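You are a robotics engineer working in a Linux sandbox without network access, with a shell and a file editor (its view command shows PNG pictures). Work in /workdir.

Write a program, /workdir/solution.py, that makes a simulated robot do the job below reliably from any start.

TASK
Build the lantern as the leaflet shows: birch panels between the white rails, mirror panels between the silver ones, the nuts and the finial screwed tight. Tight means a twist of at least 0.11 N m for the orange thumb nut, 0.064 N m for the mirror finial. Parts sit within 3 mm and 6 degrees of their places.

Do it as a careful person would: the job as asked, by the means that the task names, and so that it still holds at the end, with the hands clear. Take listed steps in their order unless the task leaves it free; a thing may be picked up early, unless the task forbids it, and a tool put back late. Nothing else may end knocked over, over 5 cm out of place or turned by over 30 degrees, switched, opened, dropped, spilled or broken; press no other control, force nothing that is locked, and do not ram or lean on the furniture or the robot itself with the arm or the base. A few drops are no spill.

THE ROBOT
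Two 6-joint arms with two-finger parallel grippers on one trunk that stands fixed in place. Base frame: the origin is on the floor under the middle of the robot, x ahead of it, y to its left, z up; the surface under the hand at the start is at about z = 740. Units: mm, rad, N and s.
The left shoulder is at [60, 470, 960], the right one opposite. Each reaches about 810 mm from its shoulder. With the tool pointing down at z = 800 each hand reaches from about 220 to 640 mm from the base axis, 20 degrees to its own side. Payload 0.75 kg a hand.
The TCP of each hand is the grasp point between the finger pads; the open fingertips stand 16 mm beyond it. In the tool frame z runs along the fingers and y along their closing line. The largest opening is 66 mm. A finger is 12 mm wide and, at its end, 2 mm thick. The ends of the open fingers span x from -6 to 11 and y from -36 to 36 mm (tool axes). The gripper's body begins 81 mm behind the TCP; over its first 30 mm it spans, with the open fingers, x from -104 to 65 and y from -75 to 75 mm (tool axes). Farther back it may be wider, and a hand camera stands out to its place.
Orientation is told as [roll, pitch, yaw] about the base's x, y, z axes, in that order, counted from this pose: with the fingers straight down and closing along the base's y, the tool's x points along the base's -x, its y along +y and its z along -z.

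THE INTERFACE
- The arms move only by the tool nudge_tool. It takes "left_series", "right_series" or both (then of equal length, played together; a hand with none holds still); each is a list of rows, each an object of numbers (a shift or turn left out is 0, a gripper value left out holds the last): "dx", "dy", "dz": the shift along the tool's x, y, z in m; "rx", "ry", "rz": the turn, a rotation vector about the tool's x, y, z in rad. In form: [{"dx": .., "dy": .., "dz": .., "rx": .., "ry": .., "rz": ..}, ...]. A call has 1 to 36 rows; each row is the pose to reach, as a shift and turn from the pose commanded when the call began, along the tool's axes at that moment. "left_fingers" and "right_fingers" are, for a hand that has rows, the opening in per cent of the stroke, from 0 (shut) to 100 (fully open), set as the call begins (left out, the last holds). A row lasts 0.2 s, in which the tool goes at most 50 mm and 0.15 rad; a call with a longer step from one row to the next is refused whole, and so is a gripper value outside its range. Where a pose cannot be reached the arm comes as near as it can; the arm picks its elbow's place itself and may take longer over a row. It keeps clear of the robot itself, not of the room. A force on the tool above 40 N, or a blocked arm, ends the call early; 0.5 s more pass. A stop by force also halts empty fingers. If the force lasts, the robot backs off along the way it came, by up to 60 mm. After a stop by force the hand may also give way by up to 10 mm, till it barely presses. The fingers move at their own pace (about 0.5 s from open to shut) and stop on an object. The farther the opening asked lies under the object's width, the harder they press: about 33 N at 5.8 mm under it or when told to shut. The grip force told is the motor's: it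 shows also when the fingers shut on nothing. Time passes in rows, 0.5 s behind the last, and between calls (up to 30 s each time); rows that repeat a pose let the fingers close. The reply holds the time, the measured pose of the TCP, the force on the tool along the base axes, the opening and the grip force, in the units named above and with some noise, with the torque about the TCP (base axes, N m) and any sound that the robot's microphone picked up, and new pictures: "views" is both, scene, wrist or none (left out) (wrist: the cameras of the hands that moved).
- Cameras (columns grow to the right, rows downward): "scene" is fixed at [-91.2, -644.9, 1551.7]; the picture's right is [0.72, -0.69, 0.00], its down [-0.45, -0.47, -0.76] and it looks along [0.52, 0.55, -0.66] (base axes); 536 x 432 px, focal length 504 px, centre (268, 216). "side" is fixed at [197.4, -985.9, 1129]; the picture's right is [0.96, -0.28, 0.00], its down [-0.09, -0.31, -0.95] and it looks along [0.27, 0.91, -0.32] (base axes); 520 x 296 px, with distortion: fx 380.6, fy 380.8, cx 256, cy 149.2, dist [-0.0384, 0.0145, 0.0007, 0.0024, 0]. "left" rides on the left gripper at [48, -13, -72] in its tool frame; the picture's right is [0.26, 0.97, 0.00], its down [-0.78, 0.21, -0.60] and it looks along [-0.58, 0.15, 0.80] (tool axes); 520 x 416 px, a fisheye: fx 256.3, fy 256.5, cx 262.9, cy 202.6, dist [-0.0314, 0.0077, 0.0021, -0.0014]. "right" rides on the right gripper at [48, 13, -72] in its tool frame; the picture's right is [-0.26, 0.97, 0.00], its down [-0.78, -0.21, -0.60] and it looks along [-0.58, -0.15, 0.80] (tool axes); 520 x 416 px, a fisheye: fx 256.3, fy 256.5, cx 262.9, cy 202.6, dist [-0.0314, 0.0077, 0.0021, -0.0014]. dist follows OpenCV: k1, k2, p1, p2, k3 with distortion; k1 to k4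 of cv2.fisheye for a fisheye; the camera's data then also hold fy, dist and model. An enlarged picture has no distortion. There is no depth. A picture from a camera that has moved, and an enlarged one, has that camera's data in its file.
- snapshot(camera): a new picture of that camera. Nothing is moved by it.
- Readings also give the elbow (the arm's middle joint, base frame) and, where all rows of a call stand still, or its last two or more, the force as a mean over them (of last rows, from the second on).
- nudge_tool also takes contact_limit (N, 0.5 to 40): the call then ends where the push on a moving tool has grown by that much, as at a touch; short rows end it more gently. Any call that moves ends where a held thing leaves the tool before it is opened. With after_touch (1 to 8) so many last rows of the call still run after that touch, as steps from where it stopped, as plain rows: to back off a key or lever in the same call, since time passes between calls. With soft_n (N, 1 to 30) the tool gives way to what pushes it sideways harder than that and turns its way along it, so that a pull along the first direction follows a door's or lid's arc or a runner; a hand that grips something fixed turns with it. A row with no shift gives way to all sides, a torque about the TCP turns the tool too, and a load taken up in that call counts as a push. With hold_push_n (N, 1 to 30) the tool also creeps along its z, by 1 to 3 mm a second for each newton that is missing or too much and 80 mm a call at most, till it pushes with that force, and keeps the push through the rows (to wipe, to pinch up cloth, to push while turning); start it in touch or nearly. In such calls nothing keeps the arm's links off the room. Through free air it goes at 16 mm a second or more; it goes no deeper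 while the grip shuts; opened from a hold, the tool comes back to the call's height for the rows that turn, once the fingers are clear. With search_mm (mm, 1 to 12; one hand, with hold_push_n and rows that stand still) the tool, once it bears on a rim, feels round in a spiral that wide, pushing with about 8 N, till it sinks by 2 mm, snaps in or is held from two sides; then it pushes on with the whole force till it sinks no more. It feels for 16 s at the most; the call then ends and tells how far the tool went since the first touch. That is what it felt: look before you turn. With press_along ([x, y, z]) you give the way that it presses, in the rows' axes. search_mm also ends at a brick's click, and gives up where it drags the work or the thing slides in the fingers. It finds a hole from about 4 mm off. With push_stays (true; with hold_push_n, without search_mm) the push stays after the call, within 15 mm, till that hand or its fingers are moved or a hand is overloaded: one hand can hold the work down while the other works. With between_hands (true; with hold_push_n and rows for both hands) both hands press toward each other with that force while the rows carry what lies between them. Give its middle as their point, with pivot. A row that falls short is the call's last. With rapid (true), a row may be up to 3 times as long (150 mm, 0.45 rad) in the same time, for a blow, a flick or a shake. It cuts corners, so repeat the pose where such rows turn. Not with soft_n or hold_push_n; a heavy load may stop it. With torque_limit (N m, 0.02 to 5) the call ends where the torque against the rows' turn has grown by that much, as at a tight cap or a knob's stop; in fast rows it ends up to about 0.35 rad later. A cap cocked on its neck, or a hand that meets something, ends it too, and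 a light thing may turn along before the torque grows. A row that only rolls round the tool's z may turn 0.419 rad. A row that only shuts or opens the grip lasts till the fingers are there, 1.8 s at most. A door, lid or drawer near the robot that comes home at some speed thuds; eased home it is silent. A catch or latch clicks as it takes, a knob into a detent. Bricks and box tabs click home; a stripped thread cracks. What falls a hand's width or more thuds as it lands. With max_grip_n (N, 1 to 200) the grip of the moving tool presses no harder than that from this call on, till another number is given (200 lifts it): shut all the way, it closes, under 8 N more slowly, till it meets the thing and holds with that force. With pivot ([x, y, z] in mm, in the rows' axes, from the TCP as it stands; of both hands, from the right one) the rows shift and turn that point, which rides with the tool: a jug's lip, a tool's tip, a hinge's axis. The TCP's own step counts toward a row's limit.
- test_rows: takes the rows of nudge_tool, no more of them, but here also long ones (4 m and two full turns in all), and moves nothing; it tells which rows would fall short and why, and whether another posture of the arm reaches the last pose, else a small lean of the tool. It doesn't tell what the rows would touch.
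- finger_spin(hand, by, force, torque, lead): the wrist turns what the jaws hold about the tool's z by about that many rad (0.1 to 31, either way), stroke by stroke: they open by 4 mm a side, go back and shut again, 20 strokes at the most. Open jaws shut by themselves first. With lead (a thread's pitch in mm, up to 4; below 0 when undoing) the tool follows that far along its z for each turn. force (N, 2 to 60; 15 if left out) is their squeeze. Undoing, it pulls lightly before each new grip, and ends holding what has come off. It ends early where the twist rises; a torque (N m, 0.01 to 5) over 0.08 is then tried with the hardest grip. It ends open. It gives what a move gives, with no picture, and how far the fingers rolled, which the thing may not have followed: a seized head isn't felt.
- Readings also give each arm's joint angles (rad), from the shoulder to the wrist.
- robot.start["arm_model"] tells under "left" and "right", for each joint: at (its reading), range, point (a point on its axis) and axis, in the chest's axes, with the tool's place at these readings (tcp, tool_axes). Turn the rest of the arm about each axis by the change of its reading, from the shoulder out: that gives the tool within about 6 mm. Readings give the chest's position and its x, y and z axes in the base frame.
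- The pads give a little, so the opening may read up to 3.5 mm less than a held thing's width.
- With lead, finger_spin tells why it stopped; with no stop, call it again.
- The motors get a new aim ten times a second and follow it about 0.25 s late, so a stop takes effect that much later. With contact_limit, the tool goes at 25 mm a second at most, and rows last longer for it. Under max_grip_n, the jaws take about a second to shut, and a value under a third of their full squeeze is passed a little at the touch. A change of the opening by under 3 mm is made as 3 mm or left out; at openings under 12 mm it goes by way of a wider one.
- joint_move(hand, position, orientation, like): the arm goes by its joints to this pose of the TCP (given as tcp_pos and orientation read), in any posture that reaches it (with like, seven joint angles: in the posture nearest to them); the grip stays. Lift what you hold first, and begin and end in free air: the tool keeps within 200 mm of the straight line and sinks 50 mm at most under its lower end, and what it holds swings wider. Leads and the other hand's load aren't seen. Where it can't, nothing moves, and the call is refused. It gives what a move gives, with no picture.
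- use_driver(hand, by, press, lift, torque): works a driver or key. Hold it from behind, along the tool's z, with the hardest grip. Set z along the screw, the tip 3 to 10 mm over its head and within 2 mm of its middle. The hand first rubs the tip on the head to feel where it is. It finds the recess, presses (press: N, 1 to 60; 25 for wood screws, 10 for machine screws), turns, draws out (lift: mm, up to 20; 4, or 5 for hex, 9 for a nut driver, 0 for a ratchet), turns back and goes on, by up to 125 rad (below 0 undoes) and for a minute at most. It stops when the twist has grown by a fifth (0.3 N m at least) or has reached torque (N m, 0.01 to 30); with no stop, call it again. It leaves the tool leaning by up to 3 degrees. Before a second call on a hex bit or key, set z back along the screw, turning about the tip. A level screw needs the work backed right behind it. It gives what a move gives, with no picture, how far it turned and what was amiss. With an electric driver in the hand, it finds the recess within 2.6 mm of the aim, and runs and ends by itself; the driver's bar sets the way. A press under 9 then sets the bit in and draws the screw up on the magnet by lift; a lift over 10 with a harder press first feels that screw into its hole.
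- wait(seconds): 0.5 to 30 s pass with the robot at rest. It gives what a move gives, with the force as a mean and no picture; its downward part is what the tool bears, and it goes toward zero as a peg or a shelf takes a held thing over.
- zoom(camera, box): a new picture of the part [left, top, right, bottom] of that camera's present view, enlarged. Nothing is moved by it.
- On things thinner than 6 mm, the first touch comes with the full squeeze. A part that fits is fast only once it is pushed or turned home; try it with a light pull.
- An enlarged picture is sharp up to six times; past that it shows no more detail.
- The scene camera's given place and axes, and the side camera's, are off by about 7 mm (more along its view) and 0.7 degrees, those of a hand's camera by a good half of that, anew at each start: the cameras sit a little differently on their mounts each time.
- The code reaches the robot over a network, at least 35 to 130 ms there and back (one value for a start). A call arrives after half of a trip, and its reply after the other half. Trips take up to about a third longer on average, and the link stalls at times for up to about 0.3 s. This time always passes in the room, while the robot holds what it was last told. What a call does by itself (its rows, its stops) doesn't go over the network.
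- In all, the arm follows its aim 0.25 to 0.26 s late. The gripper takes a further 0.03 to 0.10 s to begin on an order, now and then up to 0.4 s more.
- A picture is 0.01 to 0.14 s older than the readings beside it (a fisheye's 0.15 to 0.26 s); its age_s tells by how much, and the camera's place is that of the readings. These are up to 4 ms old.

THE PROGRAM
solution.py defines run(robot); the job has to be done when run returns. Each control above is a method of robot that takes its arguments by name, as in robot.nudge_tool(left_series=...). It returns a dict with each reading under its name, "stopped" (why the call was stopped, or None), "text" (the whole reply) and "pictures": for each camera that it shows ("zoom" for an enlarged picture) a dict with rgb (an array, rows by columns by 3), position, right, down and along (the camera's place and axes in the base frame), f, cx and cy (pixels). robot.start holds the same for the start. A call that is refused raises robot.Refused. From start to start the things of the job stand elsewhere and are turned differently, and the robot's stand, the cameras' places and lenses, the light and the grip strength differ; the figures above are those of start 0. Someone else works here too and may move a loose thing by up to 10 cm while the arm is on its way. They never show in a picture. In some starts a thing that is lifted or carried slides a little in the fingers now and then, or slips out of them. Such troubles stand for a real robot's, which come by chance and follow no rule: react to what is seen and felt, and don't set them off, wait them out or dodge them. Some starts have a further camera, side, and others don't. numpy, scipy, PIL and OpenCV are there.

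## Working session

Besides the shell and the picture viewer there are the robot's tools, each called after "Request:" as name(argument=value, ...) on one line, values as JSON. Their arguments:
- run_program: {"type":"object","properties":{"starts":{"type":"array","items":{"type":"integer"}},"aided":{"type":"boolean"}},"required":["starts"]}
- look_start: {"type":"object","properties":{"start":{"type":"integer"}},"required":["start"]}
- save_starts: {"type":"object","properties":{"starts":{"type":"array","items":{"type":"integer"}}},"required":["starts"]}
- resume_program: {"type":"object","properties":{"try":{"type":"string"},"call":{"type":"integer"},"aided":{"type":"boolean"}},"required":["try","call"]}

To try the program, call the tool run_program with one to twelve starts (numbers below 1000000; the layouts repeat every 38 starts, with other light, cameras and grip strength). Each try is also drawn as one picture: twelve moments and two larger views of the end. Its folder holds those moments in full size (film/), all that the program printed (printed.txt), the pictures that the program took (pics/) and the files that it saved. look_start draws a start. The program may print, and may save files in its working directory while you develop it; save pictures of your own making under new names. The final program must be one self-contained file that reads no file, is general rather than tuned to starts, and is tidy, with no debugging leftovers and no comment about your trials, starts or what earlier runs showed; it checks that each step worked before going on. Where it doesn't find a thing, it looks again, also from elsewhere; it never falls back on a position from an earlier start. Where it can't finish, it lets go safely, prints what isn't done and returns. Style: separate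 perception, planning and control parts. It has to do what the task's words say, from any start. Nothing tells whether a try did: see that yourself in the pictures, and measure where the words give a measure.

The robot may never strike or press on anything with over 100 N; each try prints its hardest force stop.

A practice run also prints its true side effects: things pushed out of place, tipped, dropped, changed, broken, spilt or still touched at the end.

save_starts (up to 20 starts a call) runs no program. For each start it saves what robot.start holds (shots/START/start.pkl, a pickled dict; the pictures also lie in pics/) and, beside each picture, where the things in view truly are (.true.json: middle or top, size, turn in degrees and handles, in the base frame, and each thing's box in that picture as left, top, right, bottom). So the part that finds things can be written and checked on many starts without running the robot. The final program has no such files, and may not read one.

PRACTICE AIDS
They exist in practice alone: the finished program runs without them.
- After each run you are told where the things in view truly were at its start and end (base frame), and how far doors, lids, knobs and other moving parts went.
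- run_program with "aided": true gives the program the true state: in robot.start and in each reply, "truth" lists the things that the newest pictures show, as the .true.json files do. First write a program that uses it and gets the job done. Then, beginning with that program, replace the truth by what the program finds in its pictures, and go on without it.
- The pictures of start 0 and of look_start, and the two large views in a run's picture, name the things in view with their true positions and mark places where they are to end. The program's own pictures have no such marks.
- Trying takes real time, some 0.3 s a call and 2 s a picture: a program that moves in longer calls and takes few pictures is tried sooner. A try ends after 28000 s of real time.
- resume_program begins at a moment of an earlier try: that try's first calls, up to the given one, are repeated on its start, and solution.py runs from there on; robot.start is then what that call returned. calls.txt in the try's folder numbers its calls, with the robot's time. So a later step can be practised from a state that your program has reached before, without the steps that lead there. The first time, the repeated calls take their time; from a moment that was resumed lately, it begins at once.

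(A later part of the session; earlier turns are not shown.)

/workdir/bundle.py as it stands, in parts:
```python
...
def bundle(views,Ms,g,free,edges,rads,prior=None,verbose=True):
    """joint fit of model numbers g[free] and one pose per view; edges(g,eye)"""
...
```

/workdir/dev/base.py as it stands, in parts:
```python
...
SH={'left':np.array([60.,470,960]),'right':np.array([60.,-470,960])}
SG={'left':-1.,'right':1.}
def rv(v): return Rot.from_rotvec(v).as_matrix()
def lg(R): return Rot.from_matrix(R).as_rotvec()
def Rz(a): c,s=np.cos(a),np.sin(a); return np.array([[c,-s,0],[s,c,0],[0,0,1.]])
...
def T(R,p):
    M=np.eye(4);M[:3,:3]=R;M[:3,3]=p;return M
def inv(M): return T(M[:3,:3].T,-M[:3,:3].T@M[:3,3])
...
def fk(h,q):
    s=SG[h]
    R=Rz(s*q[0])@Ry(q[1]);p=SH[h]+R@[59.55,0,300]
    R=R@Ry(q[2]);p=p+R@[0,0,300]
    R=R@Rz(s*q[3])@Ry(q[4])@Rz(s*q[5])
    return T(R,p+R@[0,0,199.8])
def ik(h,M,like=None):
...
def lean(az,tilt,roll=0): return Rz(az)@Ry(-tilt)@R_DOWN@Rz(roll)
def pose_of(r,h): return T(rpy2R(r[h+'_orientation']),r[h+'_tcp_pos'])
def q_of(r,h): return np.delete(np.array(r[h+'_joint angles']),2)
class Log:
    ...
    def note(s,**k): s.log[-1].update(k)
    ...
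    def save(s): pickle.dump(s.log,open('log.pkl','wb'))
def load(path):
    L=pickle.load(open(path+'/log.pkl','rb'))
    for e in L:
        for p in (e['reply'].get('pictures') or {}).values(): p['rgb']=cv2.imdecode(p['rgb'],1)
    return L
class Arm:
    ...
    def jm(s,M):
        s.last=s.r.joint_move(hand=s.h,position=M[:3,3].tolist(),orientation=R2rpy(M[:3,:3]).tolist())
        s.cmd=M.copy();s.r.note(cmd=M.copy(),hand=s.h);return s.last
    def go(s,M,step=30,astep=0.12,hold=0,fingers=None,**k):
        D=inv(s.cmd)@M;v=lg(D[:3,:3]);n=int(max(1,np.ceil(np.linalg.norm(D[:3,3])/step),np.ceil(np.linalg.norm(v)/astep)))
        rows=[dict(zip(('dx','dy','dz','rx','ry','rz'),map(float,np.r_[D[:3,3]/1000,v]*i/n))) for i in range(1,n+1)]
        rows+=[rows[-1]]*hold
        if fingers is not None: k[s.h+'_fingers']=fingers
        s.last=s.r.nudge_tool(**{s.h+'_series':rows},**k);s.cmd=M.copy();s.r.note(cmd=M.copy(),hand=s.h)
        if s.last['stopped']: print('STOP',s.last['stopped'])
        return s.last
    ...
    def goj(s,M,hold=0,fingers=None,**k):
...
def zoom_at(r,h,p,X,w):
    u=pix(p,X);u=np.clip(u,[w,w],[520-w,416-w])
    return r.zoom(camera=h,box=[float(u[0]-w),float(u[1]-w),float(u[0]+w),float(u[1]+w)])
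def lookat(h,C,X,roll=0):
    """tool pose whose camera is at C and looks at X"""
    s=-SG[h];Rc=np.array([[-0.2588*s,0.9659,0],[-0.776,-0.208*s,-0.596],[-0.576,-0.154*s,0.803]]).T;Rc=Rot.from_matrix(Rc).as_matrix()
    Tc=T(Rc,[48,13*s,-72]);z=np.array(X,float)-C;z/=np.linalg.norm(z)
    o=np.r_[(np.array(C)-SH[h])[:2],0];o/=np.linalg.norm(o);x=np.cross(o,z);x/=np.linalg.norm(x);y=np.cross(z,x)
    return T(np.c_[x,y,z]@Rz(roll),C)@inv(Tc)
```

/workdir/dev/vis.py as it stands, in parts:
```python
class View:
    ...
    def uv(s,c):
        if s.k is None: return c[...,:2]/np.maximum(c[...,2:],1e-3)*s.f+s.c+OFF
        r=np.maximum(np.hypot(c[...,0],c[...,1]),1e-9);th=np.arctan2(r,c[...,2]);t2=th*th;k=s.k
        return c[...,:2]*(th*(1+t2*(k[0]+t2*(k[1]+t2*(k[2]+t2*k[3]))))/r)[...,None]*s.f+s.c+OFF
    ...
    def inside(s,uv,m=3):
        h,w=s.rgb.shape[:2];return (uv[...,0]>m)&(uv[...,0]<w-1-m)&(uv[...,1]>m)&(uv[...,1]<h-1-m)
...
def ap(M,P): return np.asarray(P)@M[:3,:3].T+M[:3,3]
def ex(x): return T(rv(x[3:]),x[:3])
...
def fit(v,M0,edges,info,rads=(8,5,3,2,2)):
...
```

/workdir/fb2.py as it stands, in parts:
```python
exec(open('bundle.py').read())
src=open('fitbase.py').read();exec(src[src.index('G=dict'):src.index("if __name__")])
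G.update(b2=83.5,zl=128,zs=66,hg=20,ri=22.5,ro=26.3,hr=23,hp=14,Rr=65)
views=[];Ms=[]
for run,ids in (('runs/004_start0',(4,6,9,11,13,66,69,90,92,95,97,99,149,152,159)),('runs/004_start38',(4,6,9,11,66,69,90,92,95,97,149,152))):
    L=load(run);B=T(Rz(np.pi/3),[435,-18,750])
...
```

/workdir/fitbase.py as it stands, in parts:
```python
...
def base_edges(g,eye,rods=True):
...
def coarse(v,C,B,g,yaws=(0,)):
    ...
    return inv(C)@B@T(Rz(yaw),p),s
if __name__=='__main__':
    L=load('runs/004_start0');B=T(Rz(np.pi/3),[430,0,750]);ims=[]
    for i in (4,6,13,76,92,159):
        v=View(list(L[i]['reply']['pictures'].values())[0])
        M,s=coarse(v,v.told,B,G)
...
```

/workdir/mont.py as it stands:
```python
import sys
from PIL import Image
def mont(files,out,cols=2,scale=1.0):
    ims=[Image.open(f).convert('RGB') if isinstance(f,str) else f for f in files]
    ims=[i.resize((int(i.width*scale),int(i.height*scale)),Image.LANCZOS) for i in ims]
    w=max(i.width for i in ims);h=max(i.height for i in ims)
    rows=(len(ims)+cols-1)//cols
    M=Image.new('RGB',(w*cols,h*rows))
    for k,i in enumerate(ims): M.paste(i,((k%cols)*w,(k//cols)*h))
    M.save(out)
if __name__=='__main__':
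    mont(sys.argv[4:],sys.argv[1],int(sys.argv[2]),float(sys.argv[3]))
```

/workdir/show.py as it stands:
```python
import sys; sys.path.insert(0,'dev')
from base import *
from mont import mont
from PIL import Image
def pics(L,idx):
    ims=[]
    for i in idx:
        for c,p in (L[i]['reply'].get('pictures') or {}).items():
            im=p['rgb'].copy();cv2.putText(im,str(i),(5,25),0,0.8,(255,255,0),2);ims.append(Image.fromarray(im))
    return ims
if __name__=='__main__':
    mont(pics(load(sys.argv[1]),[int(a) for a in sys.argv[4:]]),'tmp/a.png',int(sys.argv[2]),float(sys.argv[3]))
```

View /workdir/tmp/a.png

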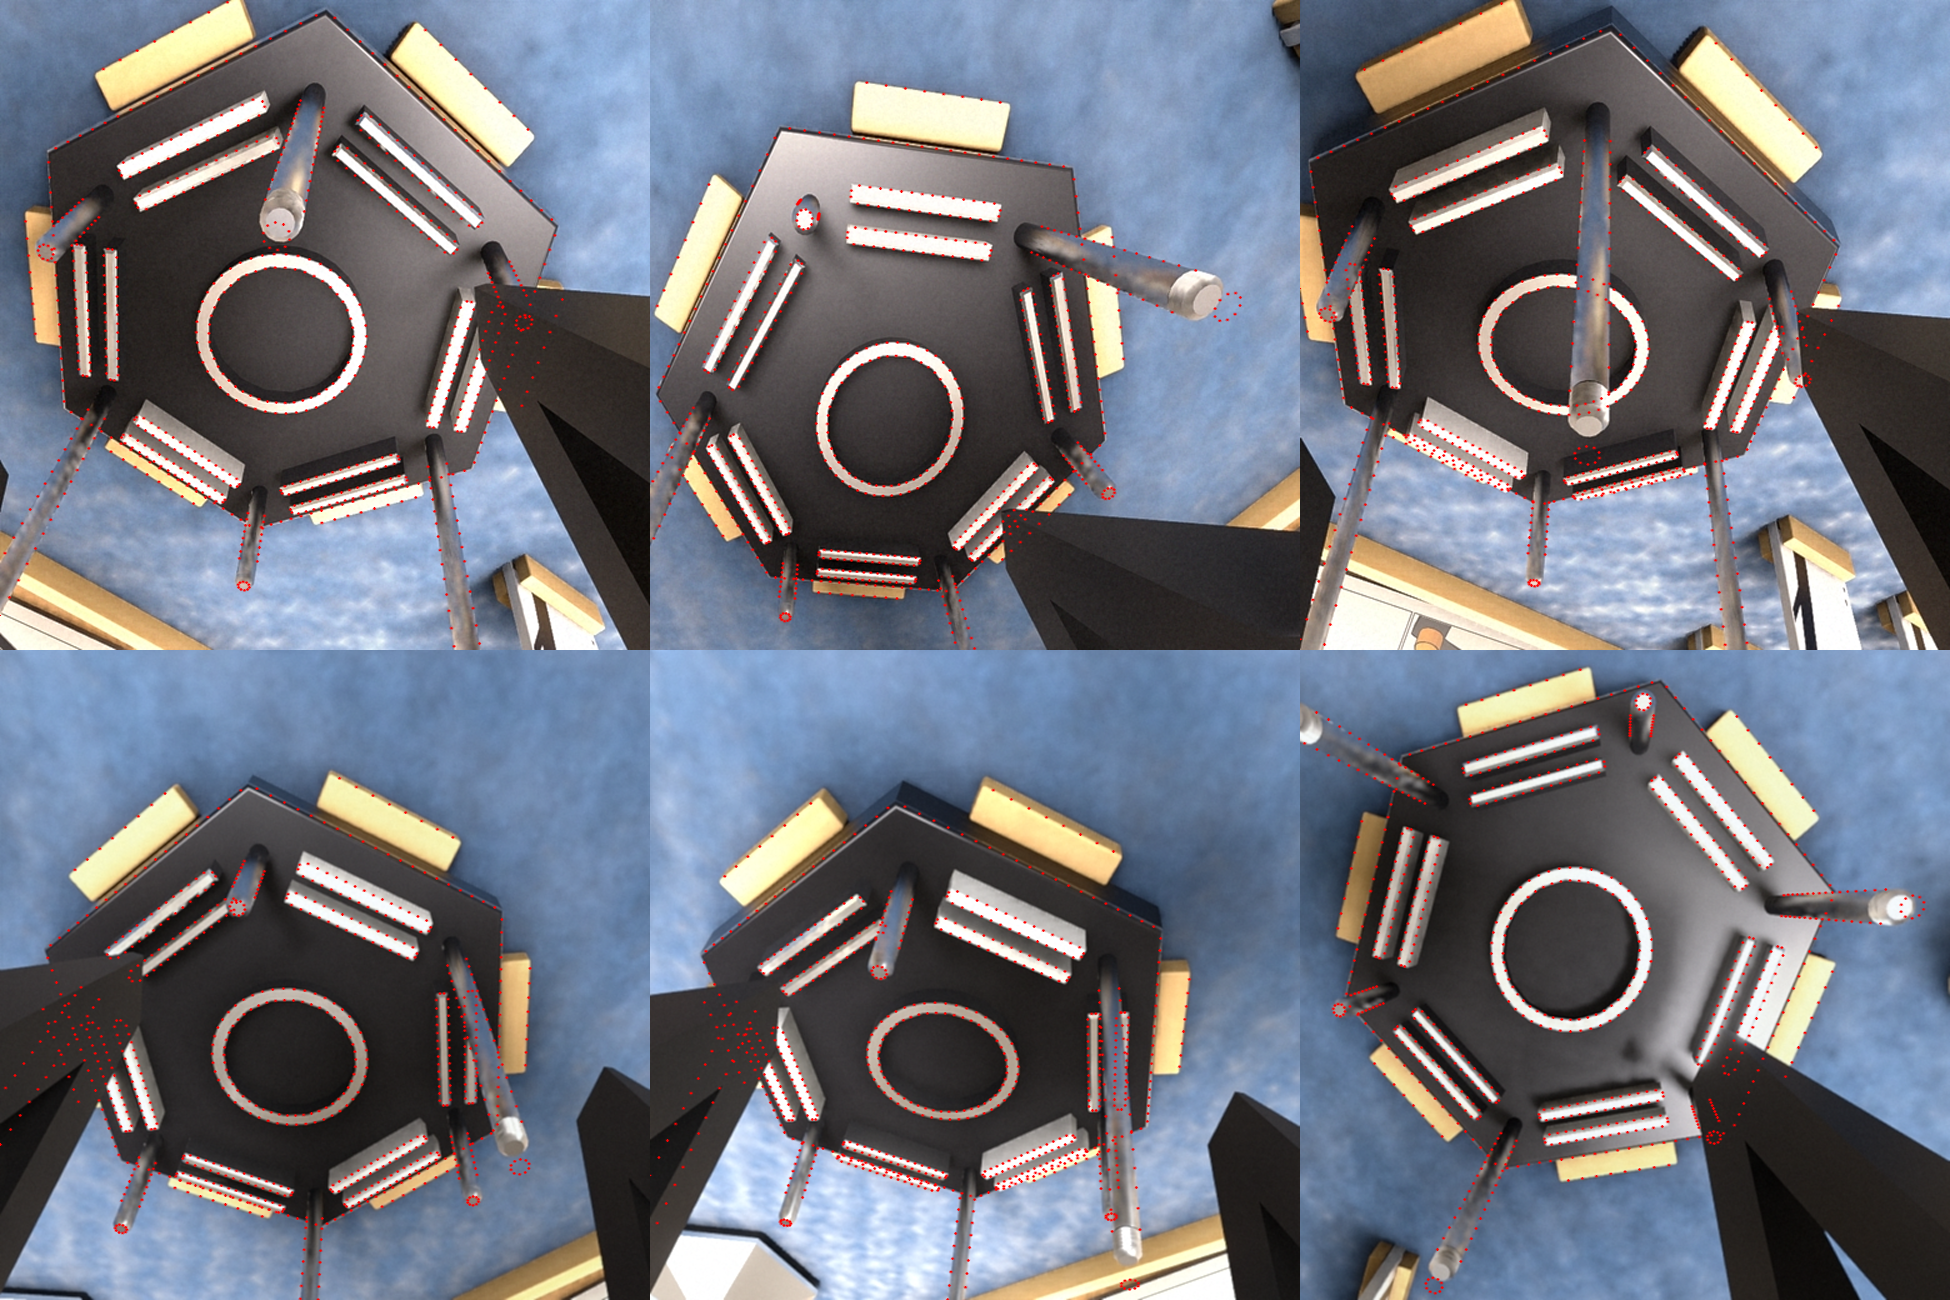

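```bash
cd /workdir; cat > fb3.py <<'E'
exec(open('bundle.py').read())
src=open('fitbase.py').read();exec(src[src.index('G=dict'):src.index("if __name__")])
G={'Rp': 83.0, 'hp': 14.0, 'a1': 49.56, 'a2': 53.31, 'a3': 58.48, 'a4': 62.27, 'l': 20.94, 'hr': 25.64, 'ri': 21.97, 'ro': 25.87, 'hg': 22.91, 'Rr': 64.55, 'rr': 2.97, 'zl': 126.5, 'zs': 64.63, 'rt': 1.9, 'b1': 74.0, 'b2': 83.12, 'bl': 22.0, 'bh': 6.37}
views=[];Ms=[];meta=[]
for run in ('runs/004_start0','runs/004_start38'):
    L=load(run);B=T(Rz(np.pi/3),[435,-18,750])
    for i,e in enumerate(L):
      for c,p in (e['reply'].get('pictures') or {}).items():
        if i==0: continue
        h=e['args']['camera'] if c=='zoom' else c
        v=View(p)
        if not v.inside(v.uv(ap(inv(v.told),B[:3,3])),40): continue
        M,s=coarse(v,v.told,B,G)
        k=1 if c=='zoom' else .6
        M,q,H=fit(v,M,lambda e:base_edges(G,e,False),np.diag([.01]*3+[100]*3),np.array((10,8,6,4,3,2))*k)
        M,q,H=fit(v,M,lambda e:base_edges(G,e,True),np.diag([.01]*3+[100]*3),(4,3,2,2))
        if q>.6: views.append(v);Ms.append(M);meta.append((run,i,h,c,pose_of(e['reply'],h) if h+'_tcp_pos' in e['reply'] else None,v.told))
        else: print('drop',i,c,round(s,2),round(q,2),end='; ')
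z=[i for i,m in enumerate(meta) if m[3]=='zoom']
free=[k for k in G if k not in ('Rp','hp','b1','bl')]
Mz,G=bundle([views[i] for i in z],[Ms[i] for i in z],G,free,base_edges,(6,4,4,3,2,2))
out=[]
for v,M,m in zip(views,Ms,meta):
    M,q,H=fit(v,M,lambda e:base_edges(G,e,True),np.diag([.01]*3+[100]*3),(2,2));out.append(m+(M,H))
pickle.dump(out,open('tmp/poses.pkl','wb'))
for a,b in zip(out,out[1:]):
    if b[3]=='zoom' and a[1]==b[1]-1 and a[0][-1]=='0':
        D=inv(a[6])@a[5].__class__((4,4)) if 0 else (inv(a[6])@inv(a[5]))@inv(inv(b[6])@inv(b[5])) if 0 else inv(a[5]@a[6])@(b[5]@b[6]);print(b[1],D[:3,3],np.degrees(lg(D[:3,:3])))
print(len(out))
E
python3 fb3.py; python3 -c "
exec(open('dev/base.py').read())
L=load('runs/004_start0');print(L[4]['reply'].keys(),L[4]['reply']['text'],L[30]['reply'].keys())
for i,h in((3,'right'),(89,'left')):
  r=L[i]['reply'];p=r['pictures'][h];C=T(np.array([p['right'],p['down'],p['along']]).T,p['position']);np.set_printoptions(precision=4);print(inv(pose_of(r,h))@C)
"
```

```text
drop 13 zoom 0.62 0.52; drop 69 zoom 0.52 0.58; drop 74 right 0.62 0.58; drop 80 right 0.31 0.22; drop 84 right 0.32 0.29; drop 162 left 0.34 0.6; drop 163 left 0.23 0.14; drop 165 left 0.17 0.17; drop 69 zoom 0.6 0.6; drop 80 right 0.18 0.15; drop 84 right 0.33 0.41; drop 162 left 0.34 0.59; drop 163 left 0.16 0.16; drop 165 left 0.24 0.18; {'Rp': 83.0, 'hp': 14.0, 'a1': 49.59, 'a2': 53.37, 'a3': 58.52, 'a4': 62.32, 'l': 20.97, 'hr': 25.5, 'ri': 21.98, 'ro': 25.9, 'hg': 22.73, 'Rr': 64.61, 'rr': 2.97, 'zl': 125.21, 'zs': 64.46, 'rt': 1.81, 'b1': 74.0, 'b2': 83.18, 'bl': 22.0, 'bh': 6.21} [0.84 0.82 0.84 0.79 0.77 0.8  0.73 0.77 0.79 0.72 0.8  0.8  0.69 0.79 0.85 0.83 0.81 0.78 0.79 0.76 0.79 0.71 0.76 0.77 0.75 0.83 0.78 0.68 0.77]
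4 [0.22 0.03 0.23] [-0.09  0.    0.02]
6 [ 0.13 -0.24  0.07] [-0.14 -0.04 -0.03]
9 [-0.26  0.01  0.16] [-0.07  0.06  0.03]
11 [-0.23  0.09  0.02] [-0.03  0.14  0.12]
66 [-0.11 -0.23 -0.1 ] [-0.12 -0.03  0.04]
76 [ 0.68  0.25 -0.79] [-0.11  0.19  0.12]
90 [ 0.14 -0.12  0.15] [-0.11 -0.02  0.06]
92 [-0.2   0.11  0.51] [-0.08  0.05 -0.  ]
95 [-0.22 -0.26 -0.28] [ 0.    0.13 -0.02]
97 [ 0.17 -0.3  -0.23] [-0.19 -0.09  0.18]
99 [-0.25 -1.1  -0.96] [-0.34  0.19  0.1 ]
149 [-0.03  0.21 -0.63] [-0.02  0.09  0.05]
152 [-0.12  0.01 -0.06] [-0.03  0.06 -0.01]
159 [0.46 0.37 0.4 ] [ 0.28 -0.1   0.12]
88
dict_keys(['stopped', 'text', '2.26 times; it has an f, cx and cy of its own', 'pictures']) 2.26 times; it has an f, cx and cy of its own dict_keys(['stopped', 'text', 'taken', 'pictures'])
[[ -0.2539  -0.7763  -0.5771  48.3442]
 [  0.9672  -0.2033  -0.1521  12.9001]
 [  0.0007  -0.5967   0.8024 -72.2817]
 [  0.       0.       0.       1.    ]]
[[  0.2558  -0.7757  -0.5771  48.9264]
 [  0.9667   0.2042   0.154  -13.0149]
 [ -0.0016  -0.5972   0.8021 -71.8885]
 [  0.       0.       0.       1.    ]]
```

```bash
cd /workdir; cat > kin1.py <<'E'
exec(open('bundle.py').read())
from scipy.optimize import least_squares
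def Tc(h):
    s=SG[h];return T(Rot.from_matrix(np.array([[-.2549*s,-.776,-.5771],[.967,-.2038*s,-.153*s],[0,-.597,.8022]])).as_matrix(),[48.5,13*s,-72])
def chain(h,q):
    s=SG[h];R=np.eye(3);p=SH[h].copy();A=[];P=[]
    for j,(ax,off) in enumerate(((2,0),(1,0),(1,(59.55,0,300)),(2,(0,0,200)),(1,(0,0,100)),(2,(0,0,104.8)))):
        p=p+R@(np.zeros(3)+off);a=np.eye(3)[ax]*(s if ax==2 else 1);A.append(R@a);P.append(p);R=R@rv(a*q[j])
    return np.array(A),np.array(P),T(R,p+R@[0,0,95])
def grav(h,q):
    A,P,M=chain(h,q);ms=[(.8,(P[1]+P[2])/2+0,1),(.35,(P[2]+P[3])/2,2),(.4,(P[3]+P[4])/2,3),(.15,(P[4]+P[5])/2,4),(.55,ap(M,[-10,0,-95]),5)]
    return np.array([sum(m*9.81e-3*np.cross(c-P[j],[0,0,-1])@A[j] for m,c,k in ms if k>=j) for j in range(6)])
if __name__=='__main__':
  D=pickle.load(open('tmp/poses.pkl','rb'))
  for run in ('runs/004_start0','runs/004_start38'):
    L=load(run)
    obs=[]
    for m in D:
        if m[0]!=run: continue
        if m[3]!='zoom' and any(n[0]==run and n[3]=='zoom' and n[1]==m[1]+1 for n in D): continue
        h=m[2];q=ik(h,m[5]@inv(Tc(h)));cmd=[e['cmd'] for e in L[:m[1]+1] if e.get('hand')==h][-1]
        g=grav(h,q);obs.append((h,q,g,m[6],(q-ik(h,cmd)),m[1]))
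    def feats(h,q,g,e,x,mode):
        dq=x[:6]*.01+np.r_[0,x[6:11]]*.01*g
        if mode>=1: dq=dq+x[17:23]*.01*np.clip((e-g*[0,.005,.005,.01,.01,0])/np.array([3.5,14,10,5,5,7])*1000,-1,1)
        if mode>=2: dq=dq+x[23:28].tolist().__len__()*0+np.r_[0,x[23:28]]*.01*np.tanh(g[1:]/.05)*[0,0,0,1,1,1] if 0 else dq+np.r_[0,0,0,x[23:26]]*.01*np.tanh(g/.05)
        return dq
    for mode in (0,1,2):
        def res(x,rep=False):
            B=T(Rz(np.pi/3+x[2]*.01),[435+x[0],-18+x[1],750]);r=[]
            for h,q,g,M,e,i in obs:
                y=x[4:30] if h=='left' else x[30:56]
                Ms=M.copy();Ms[:3,3]*=1+x[3]*.01
                C=fk(h,q+feats(h,q,g,e,y,mode))@Tc(h)@ex(y[11:17]*[1,1,1,.01,.01,.01]);E=inv(B)@C@Ms
                tip=ap(inv(Ms)@inv(Tc(h)),[0,0,0]);r.append(np.r_[ap(E,tip)-tip,lg(E[:3,:3])*200])
            if rep: return np.array(r)
            return np.r_[np.ravel(r),x[4:]*np.tile([.1]*11+[.1]*3+[1]*3+[.1]*9,2)]
        s=least_squares(res,np.zeros(56));x=s.x;r=res(x,True)
        print(run,mode,x[:4],'rms',r.std(0))
        for y in (x[4:30],x[30:56]): print('  off',y[:6],'comp',y[6:11],'cam',y[11:17],'bl',y[17:23],y[23:26])
    if run[-1]=='0':
        for o,rr in zip(obs,r):
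            if o[0]=='right': print(o[5],o[1],o[2],rr)
E
python3 kin1.py
```

```text
runs/004_start0 0 [4.27 2.65 0.76 1.18] rms [0.5  0.72 0.45 0.53 0.41 0.33]
  off [ 0.78  1.22  0.69 -2.49  0.59  7.01] comp [-0.07 -0.35 -0.7   0.18 -0.74] cam [ 1.39 -1.07 -6.31 -0.96  0.32  0.14] bl [ 0.  0. -0. -0. -0.  0.] [0. 0. 0.]
  off [  3.72   1.83   1.14 -10.09  -0.79   5.24] comp [-0.04 -0.68 -0.17  0.7   1.54] cam [ 4.77 -0.37  3.19 -0.13 -0.26 -0.16] bl [0. 0. 0. 0. 0. 0.] [0. 0. 0.]
runs/004_start0 1 [3.94 2.61 0.73 1.28] rms [0.46 0.69 0.43 0.51 0.42 0.33]
  off [ 0.83  0.98  1.   -2.53  0.57  7.07] comp [-0.05 -0.41 -0.49  0.29 -0.83] cam [ 1.38 -1.15 -6.41 -0.94  0.32  0.14] bl [ 0.03  0.08  0.02 -0.14 -0.01 -0.11] [-0. -0.  0.]
  off [  3.78   1.46   1.18 -10.08  -0.71   5.32] comp [-0.01 -0.67 -0.24  0.74  1.95] cam [ 4.84 -0.59  3.31 -0.15 -0.27 -0.17] bl [ 0.13  0.06 -0.03  0.27  0.06  0.16] [0. 0. 0.]
runs/004_start0 2 [3.9  2.62 0.74 1.3 ] rms [0.46 0.68 0.44 0.5  0.41 0.34]
  off [ 0.84  0.99  0.95 -2.55  0.63  7.12] comp [-0.05 -0.39 -0.7  -0.67 -0.02] cam [ 1.33 -1.09 -6.35 -1.02  0.29  0.11] bl [ 0.02  0.07  0.03 -0.15  0.07 -0.12] [ 0.15  0.22 -0.25]
  off [  3.78   1.44   1.17 -10.08  -0.72   5.31] comp [-0.   -0.66  0.09  0.65  0.05] cam [ 4.82 -0.6   3.26 -0.14 -0.28 -0.17] bl [ 0.14  0.06 -0.03  0.28  0.05  0.19] [-0.06  0.03  0.61]
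4 [ 0.9   0.76  0.88  0.    1.53 -0.01] [ 0.    7.95  3.42 -0.    0.04  0.  ] [-0.23  0.18 -0.03 -0.38 -0.34 -0.15]
6 [0.91 0.91 0.59 0.   1.67 1.57] [ 0.    8.32  3.36  0.05 -0.01 -0.  ] [ 0.15 -0.65 -0.16 -0.11  0.36 -0.09]
9 [ 0.91  0.91  0.59 -0.    1.66 -1.56] [ 0.    8.32  3.36 -0.05 -0.02  0.  ] [-0.97 -0.29 -0.03  0.   -0.86 -0.32]
11 [ 0.91  0.48  1.44  0.    1.   -0.01] [ 0.    6.85  3.38 -0.    0.19  0.  ] [-0.17  0.67 -0.55  0.15  0.15  0.24]
12 [ 0.91  0.22  1.84  0.    0.68 -0.  ] [ 0.    5.54  3.3  -0.    0.3   0.  ] [ 0.19  0.09 -0.19  0.61  0.16  0.21]
30 [ 0.91  0.22  1.83  0.    0.68 -0.  ] [ 0.    5.54  3.3  -0.    0.3   0.  ] [-0.02  1.51  0.05  0.58  0.03  0.59]
47 [ 0.91  0.22  1.83 -0.    0.68  0.  ] [ 0.    5.55  3.3   0.    0.3  -0.  ] [-0.52 -1.02  0.84  0.37 -0.11  0.04]
63 [ 0.91  0.2   1.83 -0.    0.68 -0.  ] [ 0.    5.47  3.35  0.    0.32 -0.  ] [ 0.73  0.04 -0.05  0.4   0.37  0.35]
66 [0.9  0.66 1.08 0.   0.99 2.44] [0.   7.75 3.56 0.03 0.22 0.01] [-0.    0.36  0.59  0.38 -0.1  -0.03]
68 [ 0.9   0.59  1.29  0.    0.69 -2.45] [ 0.    7.46  3.53 -0.03  0.31 -0.02] [-0.53  0.54  0.26  0.97 -0.55  0.45]
76 [ 0.85  0.17  2.04  0.01  0.79 -0.06] [ 0.    4.86  2.87 -0.01  0.15  0.  ] [ 0.7   0.3  -0.37  0.22  0.68  0.19]
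77 [ 0.64  0.61  1.15  0.19  1.22 -0.84] [ 0.    7.47  3.47 -0.15  0.13  0.  ] [-0.65 -0.39 -0.9   0.59 -0.08 -0.16]
78 [ 0.96  0.6   0.95 -0.01  1.44  0.57] [0.   7.51 3.53 0.03 0.14 0.  ] [-0.45 -0.5   0.18  0.41 -0.42 -0.07]
79 [ 0.62 -0.17  1.98 -0.    1.35 -0.29] [ 0.    3.45  3.33 -0.01  0.04  0.  ] [-0.29 -2.03  0.33 -0.59 -0.05  0.77]
runs/004_start38 0 [4.99 2.65 0.6  1.22] rms [0.5  0.64 0.46 0.48 0.39 0.33]
  off [ 0.85  1.68  0.77 -2.54  0.79  6.16] comp [-0.1  -0.44 -0.78  0.05 -0.88] cam [ 1.34 -1.08 -4.14  0.18  0.39  0.21] bl [-0.  0.  0.  0. -0. -0.] [0. 0. 0.]
  off [ 3.58  1.66  0.93 -9.94 -0.98  3.57] comp [-0.04 -0.52 -0.11  0.18 -0.48] cam [ 1.46 -2.36 -8.16 -0.21 -0.37 -0.24] bl [0. 0. 0. 0. 0. 0.] [0. 0. 0.]
runs/004_start38 1 [4.73 2.6  0.59 1.3 ] rms [0.49 0.61 0.39 0.48 0.4  0.34]
  off [ 0.91  1.58  0.77 -2.54  0.81  6.18] comp [-0.1  -0.4  -0.57  0.01 -0.96] cam [ 1.31 -1.12 -4.18  0.16  0.38  0.2 ] bl [ 0.04  0.01  0.07 -0.07  0.1  -0.06] [0. 0. 0.]
  off [ 3.62  1.23  0.81 -9.92 -0.94  3.6 ] comp [ 0.02 -0.48 -0.85  0.14  0.09] cam [ 1.45 -2.51 -8.13 -0.19 -0.39 -0.25] bl [ 0.07  0.13 -0.08  0.15  0.    0.1 ] [0. 0. 0.]
runs/004_start38 2 [4.64 2.66 0.6  1.33] rms [0.49 0.61 0.39 0.47 0.39 0.34]
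  off [ 0.92  1.56  1.05 -2.56  0.79  6.23] comp [-0.11 -0.46 -1.06 -0.52 -0.04] cam [ 1.25 -1.03 -4.15  0.08  0.35  0.17] bl [ 0.04  0.    0.09 -0.06  0.1  -0.03] [ 0.23  0.17 -0.37]
  off [ 3.64  1.19  0.77 -9.92 -0.96  3.6 ] comp [ 0.02 -0.47  0.96 -0.08  0.02] cam [ 1.44 -2.55 -8.18 -0.18 -0.39 -0.25] bl [ 0.07  0.13 -0.09  0.15  0.01  0.1 ] [-0.21  0.08  0.15]
```

```bash
cd /workdir
python3 show.py runs/004_start0 4 0.95 81 83 85 87 164 166 168 170 171 172 173 174
```

```text
(no output)
```

View /workdir/tmp/a.png

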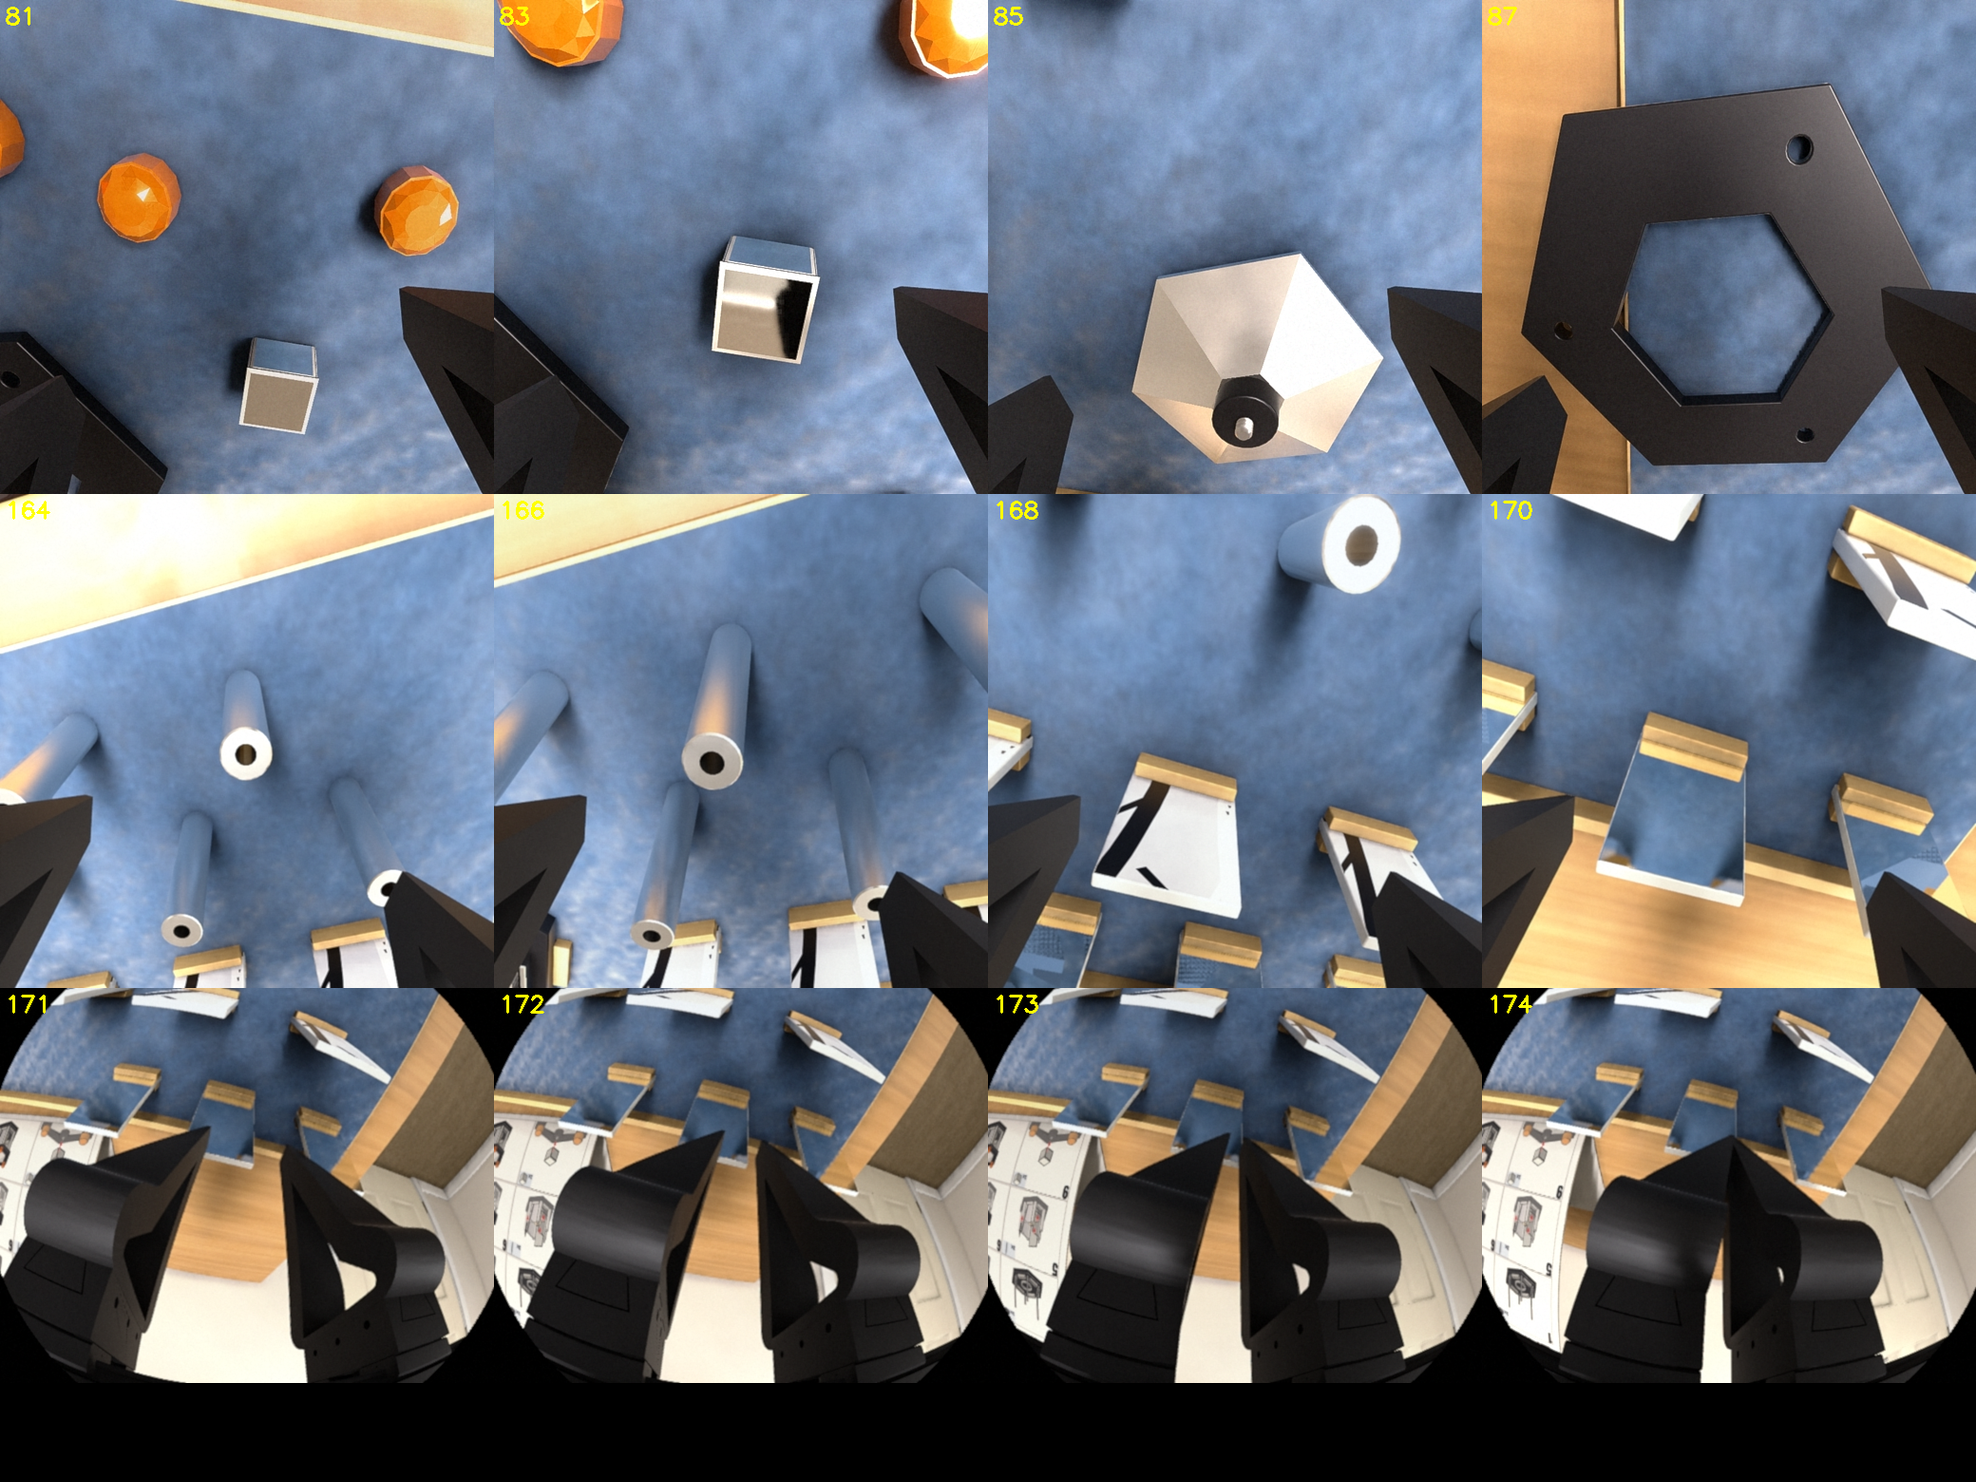

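```bash
cd /workdir; python3 - <<'E'
exec(open('dev/base.py').read())
L=load('runs/004_start0')
rs=[e['reply'] for e in L[2:87] if 'left_tcp_pos' in e['reply']]
for k in ('tcp_pos','orientation','joint angles','elbow','force','wrist_torque','gripper_width'):
    a=np.array([r['left_'+k] for r in rs]);np.set_printoptions(precision=4);print(k,np.diff(a[30:],axis=0).std(0)/2**.5)
np.set_printoptions(precision=2)
for r in rs[::8]: print(r['t'],r['left_tcp_pos'],r['left_joint angles'],r['left_force'])
print(np.array([r['chest position'] for r in rs]).std(0))
E
cat > dev/e3.py <<'E'
def run(robot):
    r=Log(robot)
    try: main(r)
    finally: r.save()
def rowsq(A,qs,**k):
    rows=[]
    for q in qs:
        D=inv(A.cmd)@fk(A.h,q);rows.append(dict(zip(('dx','dy','dz','rx','ry','rz'),map(float,np.r_[D[:3,3]/1000,lg(D[:3,:3])]))))
    A.last=A.r.nudge_tool(**{A.h+'_series':rows},**k);A.cmd=fk(A.h,qs[-1]);A.r.note(cmd=A.cmd.copy(),hand=A.h,qs=qs)
def main(r):
    L,R=Arm(r,'left'),Arm(r,'right')
    d=np.radians
    o=np.array(min(t['centre'] for t in r.start['truth'] if 'post' in t['name']))-[315,135,797]
    L.jm(T(lean(d(-30),0),[330,330,1030]))
    R.jm(T(lean(d(50),d(0)),[330,-200,1030]))
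    B=np.array([439,-15,770.])+o
    rng=np.random.default_rng(0)
    for A in (R,L):
        s=SG[A.h];v=B-SH[A.h];az0=np.arctan2(v[1],v[0]);u=np.array([np.cos(az0),np.sin(az0),0]);w=np.array([-u[1],u[0],0])
        for k,(a,b,z,az,t,ro) in enumerate([(-70,0,960,0,10,0),(-30,0,930,0,15,70),(-30,0,930,0,15,-70),(0,0,950,0,30,140),(0,0,950,35,25,-20),(0,0,950,-35,25,20),(-120,0,930,0,20,0)]):
            M=T(lean(az0+d(az),d(t),d(ro)),np.r_[B[:2],z]+a*u+b*w)
            while ik(A.h,M) is None or ik(A.h,M)[2]<0.55: M[:2,3]+=(SH[A.h]-M[:3,3])[:2]*0.01
            A.goj(M,hold=2,views='wrist')
        for f in (100,50,12):
            A.go(A.cmd,hold=3,fingers=f);r.zoom(camera=A.h,box=[130,70,390,290]);r.note(tag='finger',hand=A.h,width=A.last[A.h+'_gripper_width'])
        A.goj(T(lean(az0,d(35)),np.r_[B[:2],1000]-u*max(0,np.hypot(v[0],v[1])-640)),hold=2,fingers=100)
        q0=A.q();W=np.array([3.5,14,10,5,5,7])*1e-3
        if A is L:
            for k in range(40):
                amp=rng.choice([-1,1],6)*W*rng.uniform(.5,2.2,6);n=[1,2,3,5][k%4]
                rowsq(A,[q0+amp]*n+[q0]*(k%5>0));r.note(tag='pulse')
                if k%5==0:
                    for _ in range(2): r.wait(seconds=1.5);r.note(tag='creep')
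        A.goj(T(lean(az0,0),[300,-300*s,1030]),hold=2)
    if r.start['truth'] and abs(o).sum()==0:
        C=np.array([330,-130,1080.]);X=np.array([400,90,1080.])
        R.goj(lookat('right',C,X+[0,0,-30]) if 0 else T(lean(d(55),d(50)),[330,-110,1040]),hold=2)
        for ro,f in ((0,100),(90,100),(90,8),(-90,30),(-40,100),(45,50)):
            L.goj(T(lean(d(-45),d(0),d(ro)),[380,90,1010]),hold=3,fingers=f)
            p=r.snapshot(camera='right')['pictures']['right'];r.note(tag='grip')
            zoom_at(r,'right',p,[380,90,1065],120);r.note(tag='grip')
E
cat dev/base.py dev/e3.py > solution.py
```

```text
tcp_pos [0.0272 0.0265 0.0424]
orientation [0.     0.0002 0.0001]
joint angles [0.     0.0002 0.     0.     0.     0.     0.    ]
elbow [0.1214 0.0249 0.1458]
force [0.566  0.5851 0.4774]
wrist_torque [0.0153 0.0271 0.0188]
gripper_width 0.0
2.8 [330.1, 329.7, 993.4] [0.48, -0.136, 0.0, 1.95, 0.0, 1.354, -0.044] [6.0, -2.3, 1.0]
21.8 [328.9, 330.4, 993.5] [0.48, -0.141, 0.0, 1.955, -0.002, 1.353, -0.044] [2.9, -1.4, 0.1]
31.3 [328.8, 330.5, 993.8] [0.48, -0.143, 0.0, 1.957, -0.002, 1.351, -0.044] [1.4, -1.1, -0.5]
37.4 [328.8, 330.3, 994.1] [0.48, -0.145, 0.0, 1.957, -0.002, 1.351, -0.044] [1.8, -0.5, 0.2]
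46.9 [328.8, 330.3, 994.4] [0.48, -0.145, 0.0, 1.957, -0.002, 1.351, -0.044] [0.6, -1.3, -0.7]
53.0 [328.9, 330.5, 994.5] [0.48, -0.147, 0.0, 1.957, -0.002, 1.351, -0.044] [0.5, 0.6, 0.0]
60.7 [328.9, 330.6, 994.7] [0.48, -0.147, 0.0, 1.957, -0.002, 1.351, -0.044] [1.5, -0.6, 0.2]
74.6 [328.9, 330.6, 995.0] [0.48, -0.148, 0.0, 1.957, -0.002, 1.351, -0.044] [0.1, -0.3, -0.5]
101.5 [328.6, 330.7, 995.4] [0.48, -0.148, 0.0, 1.957, -0.002, 1.351, -0.044] [0.3, -0.5, -1.1]
[0. 0. 0.]
```

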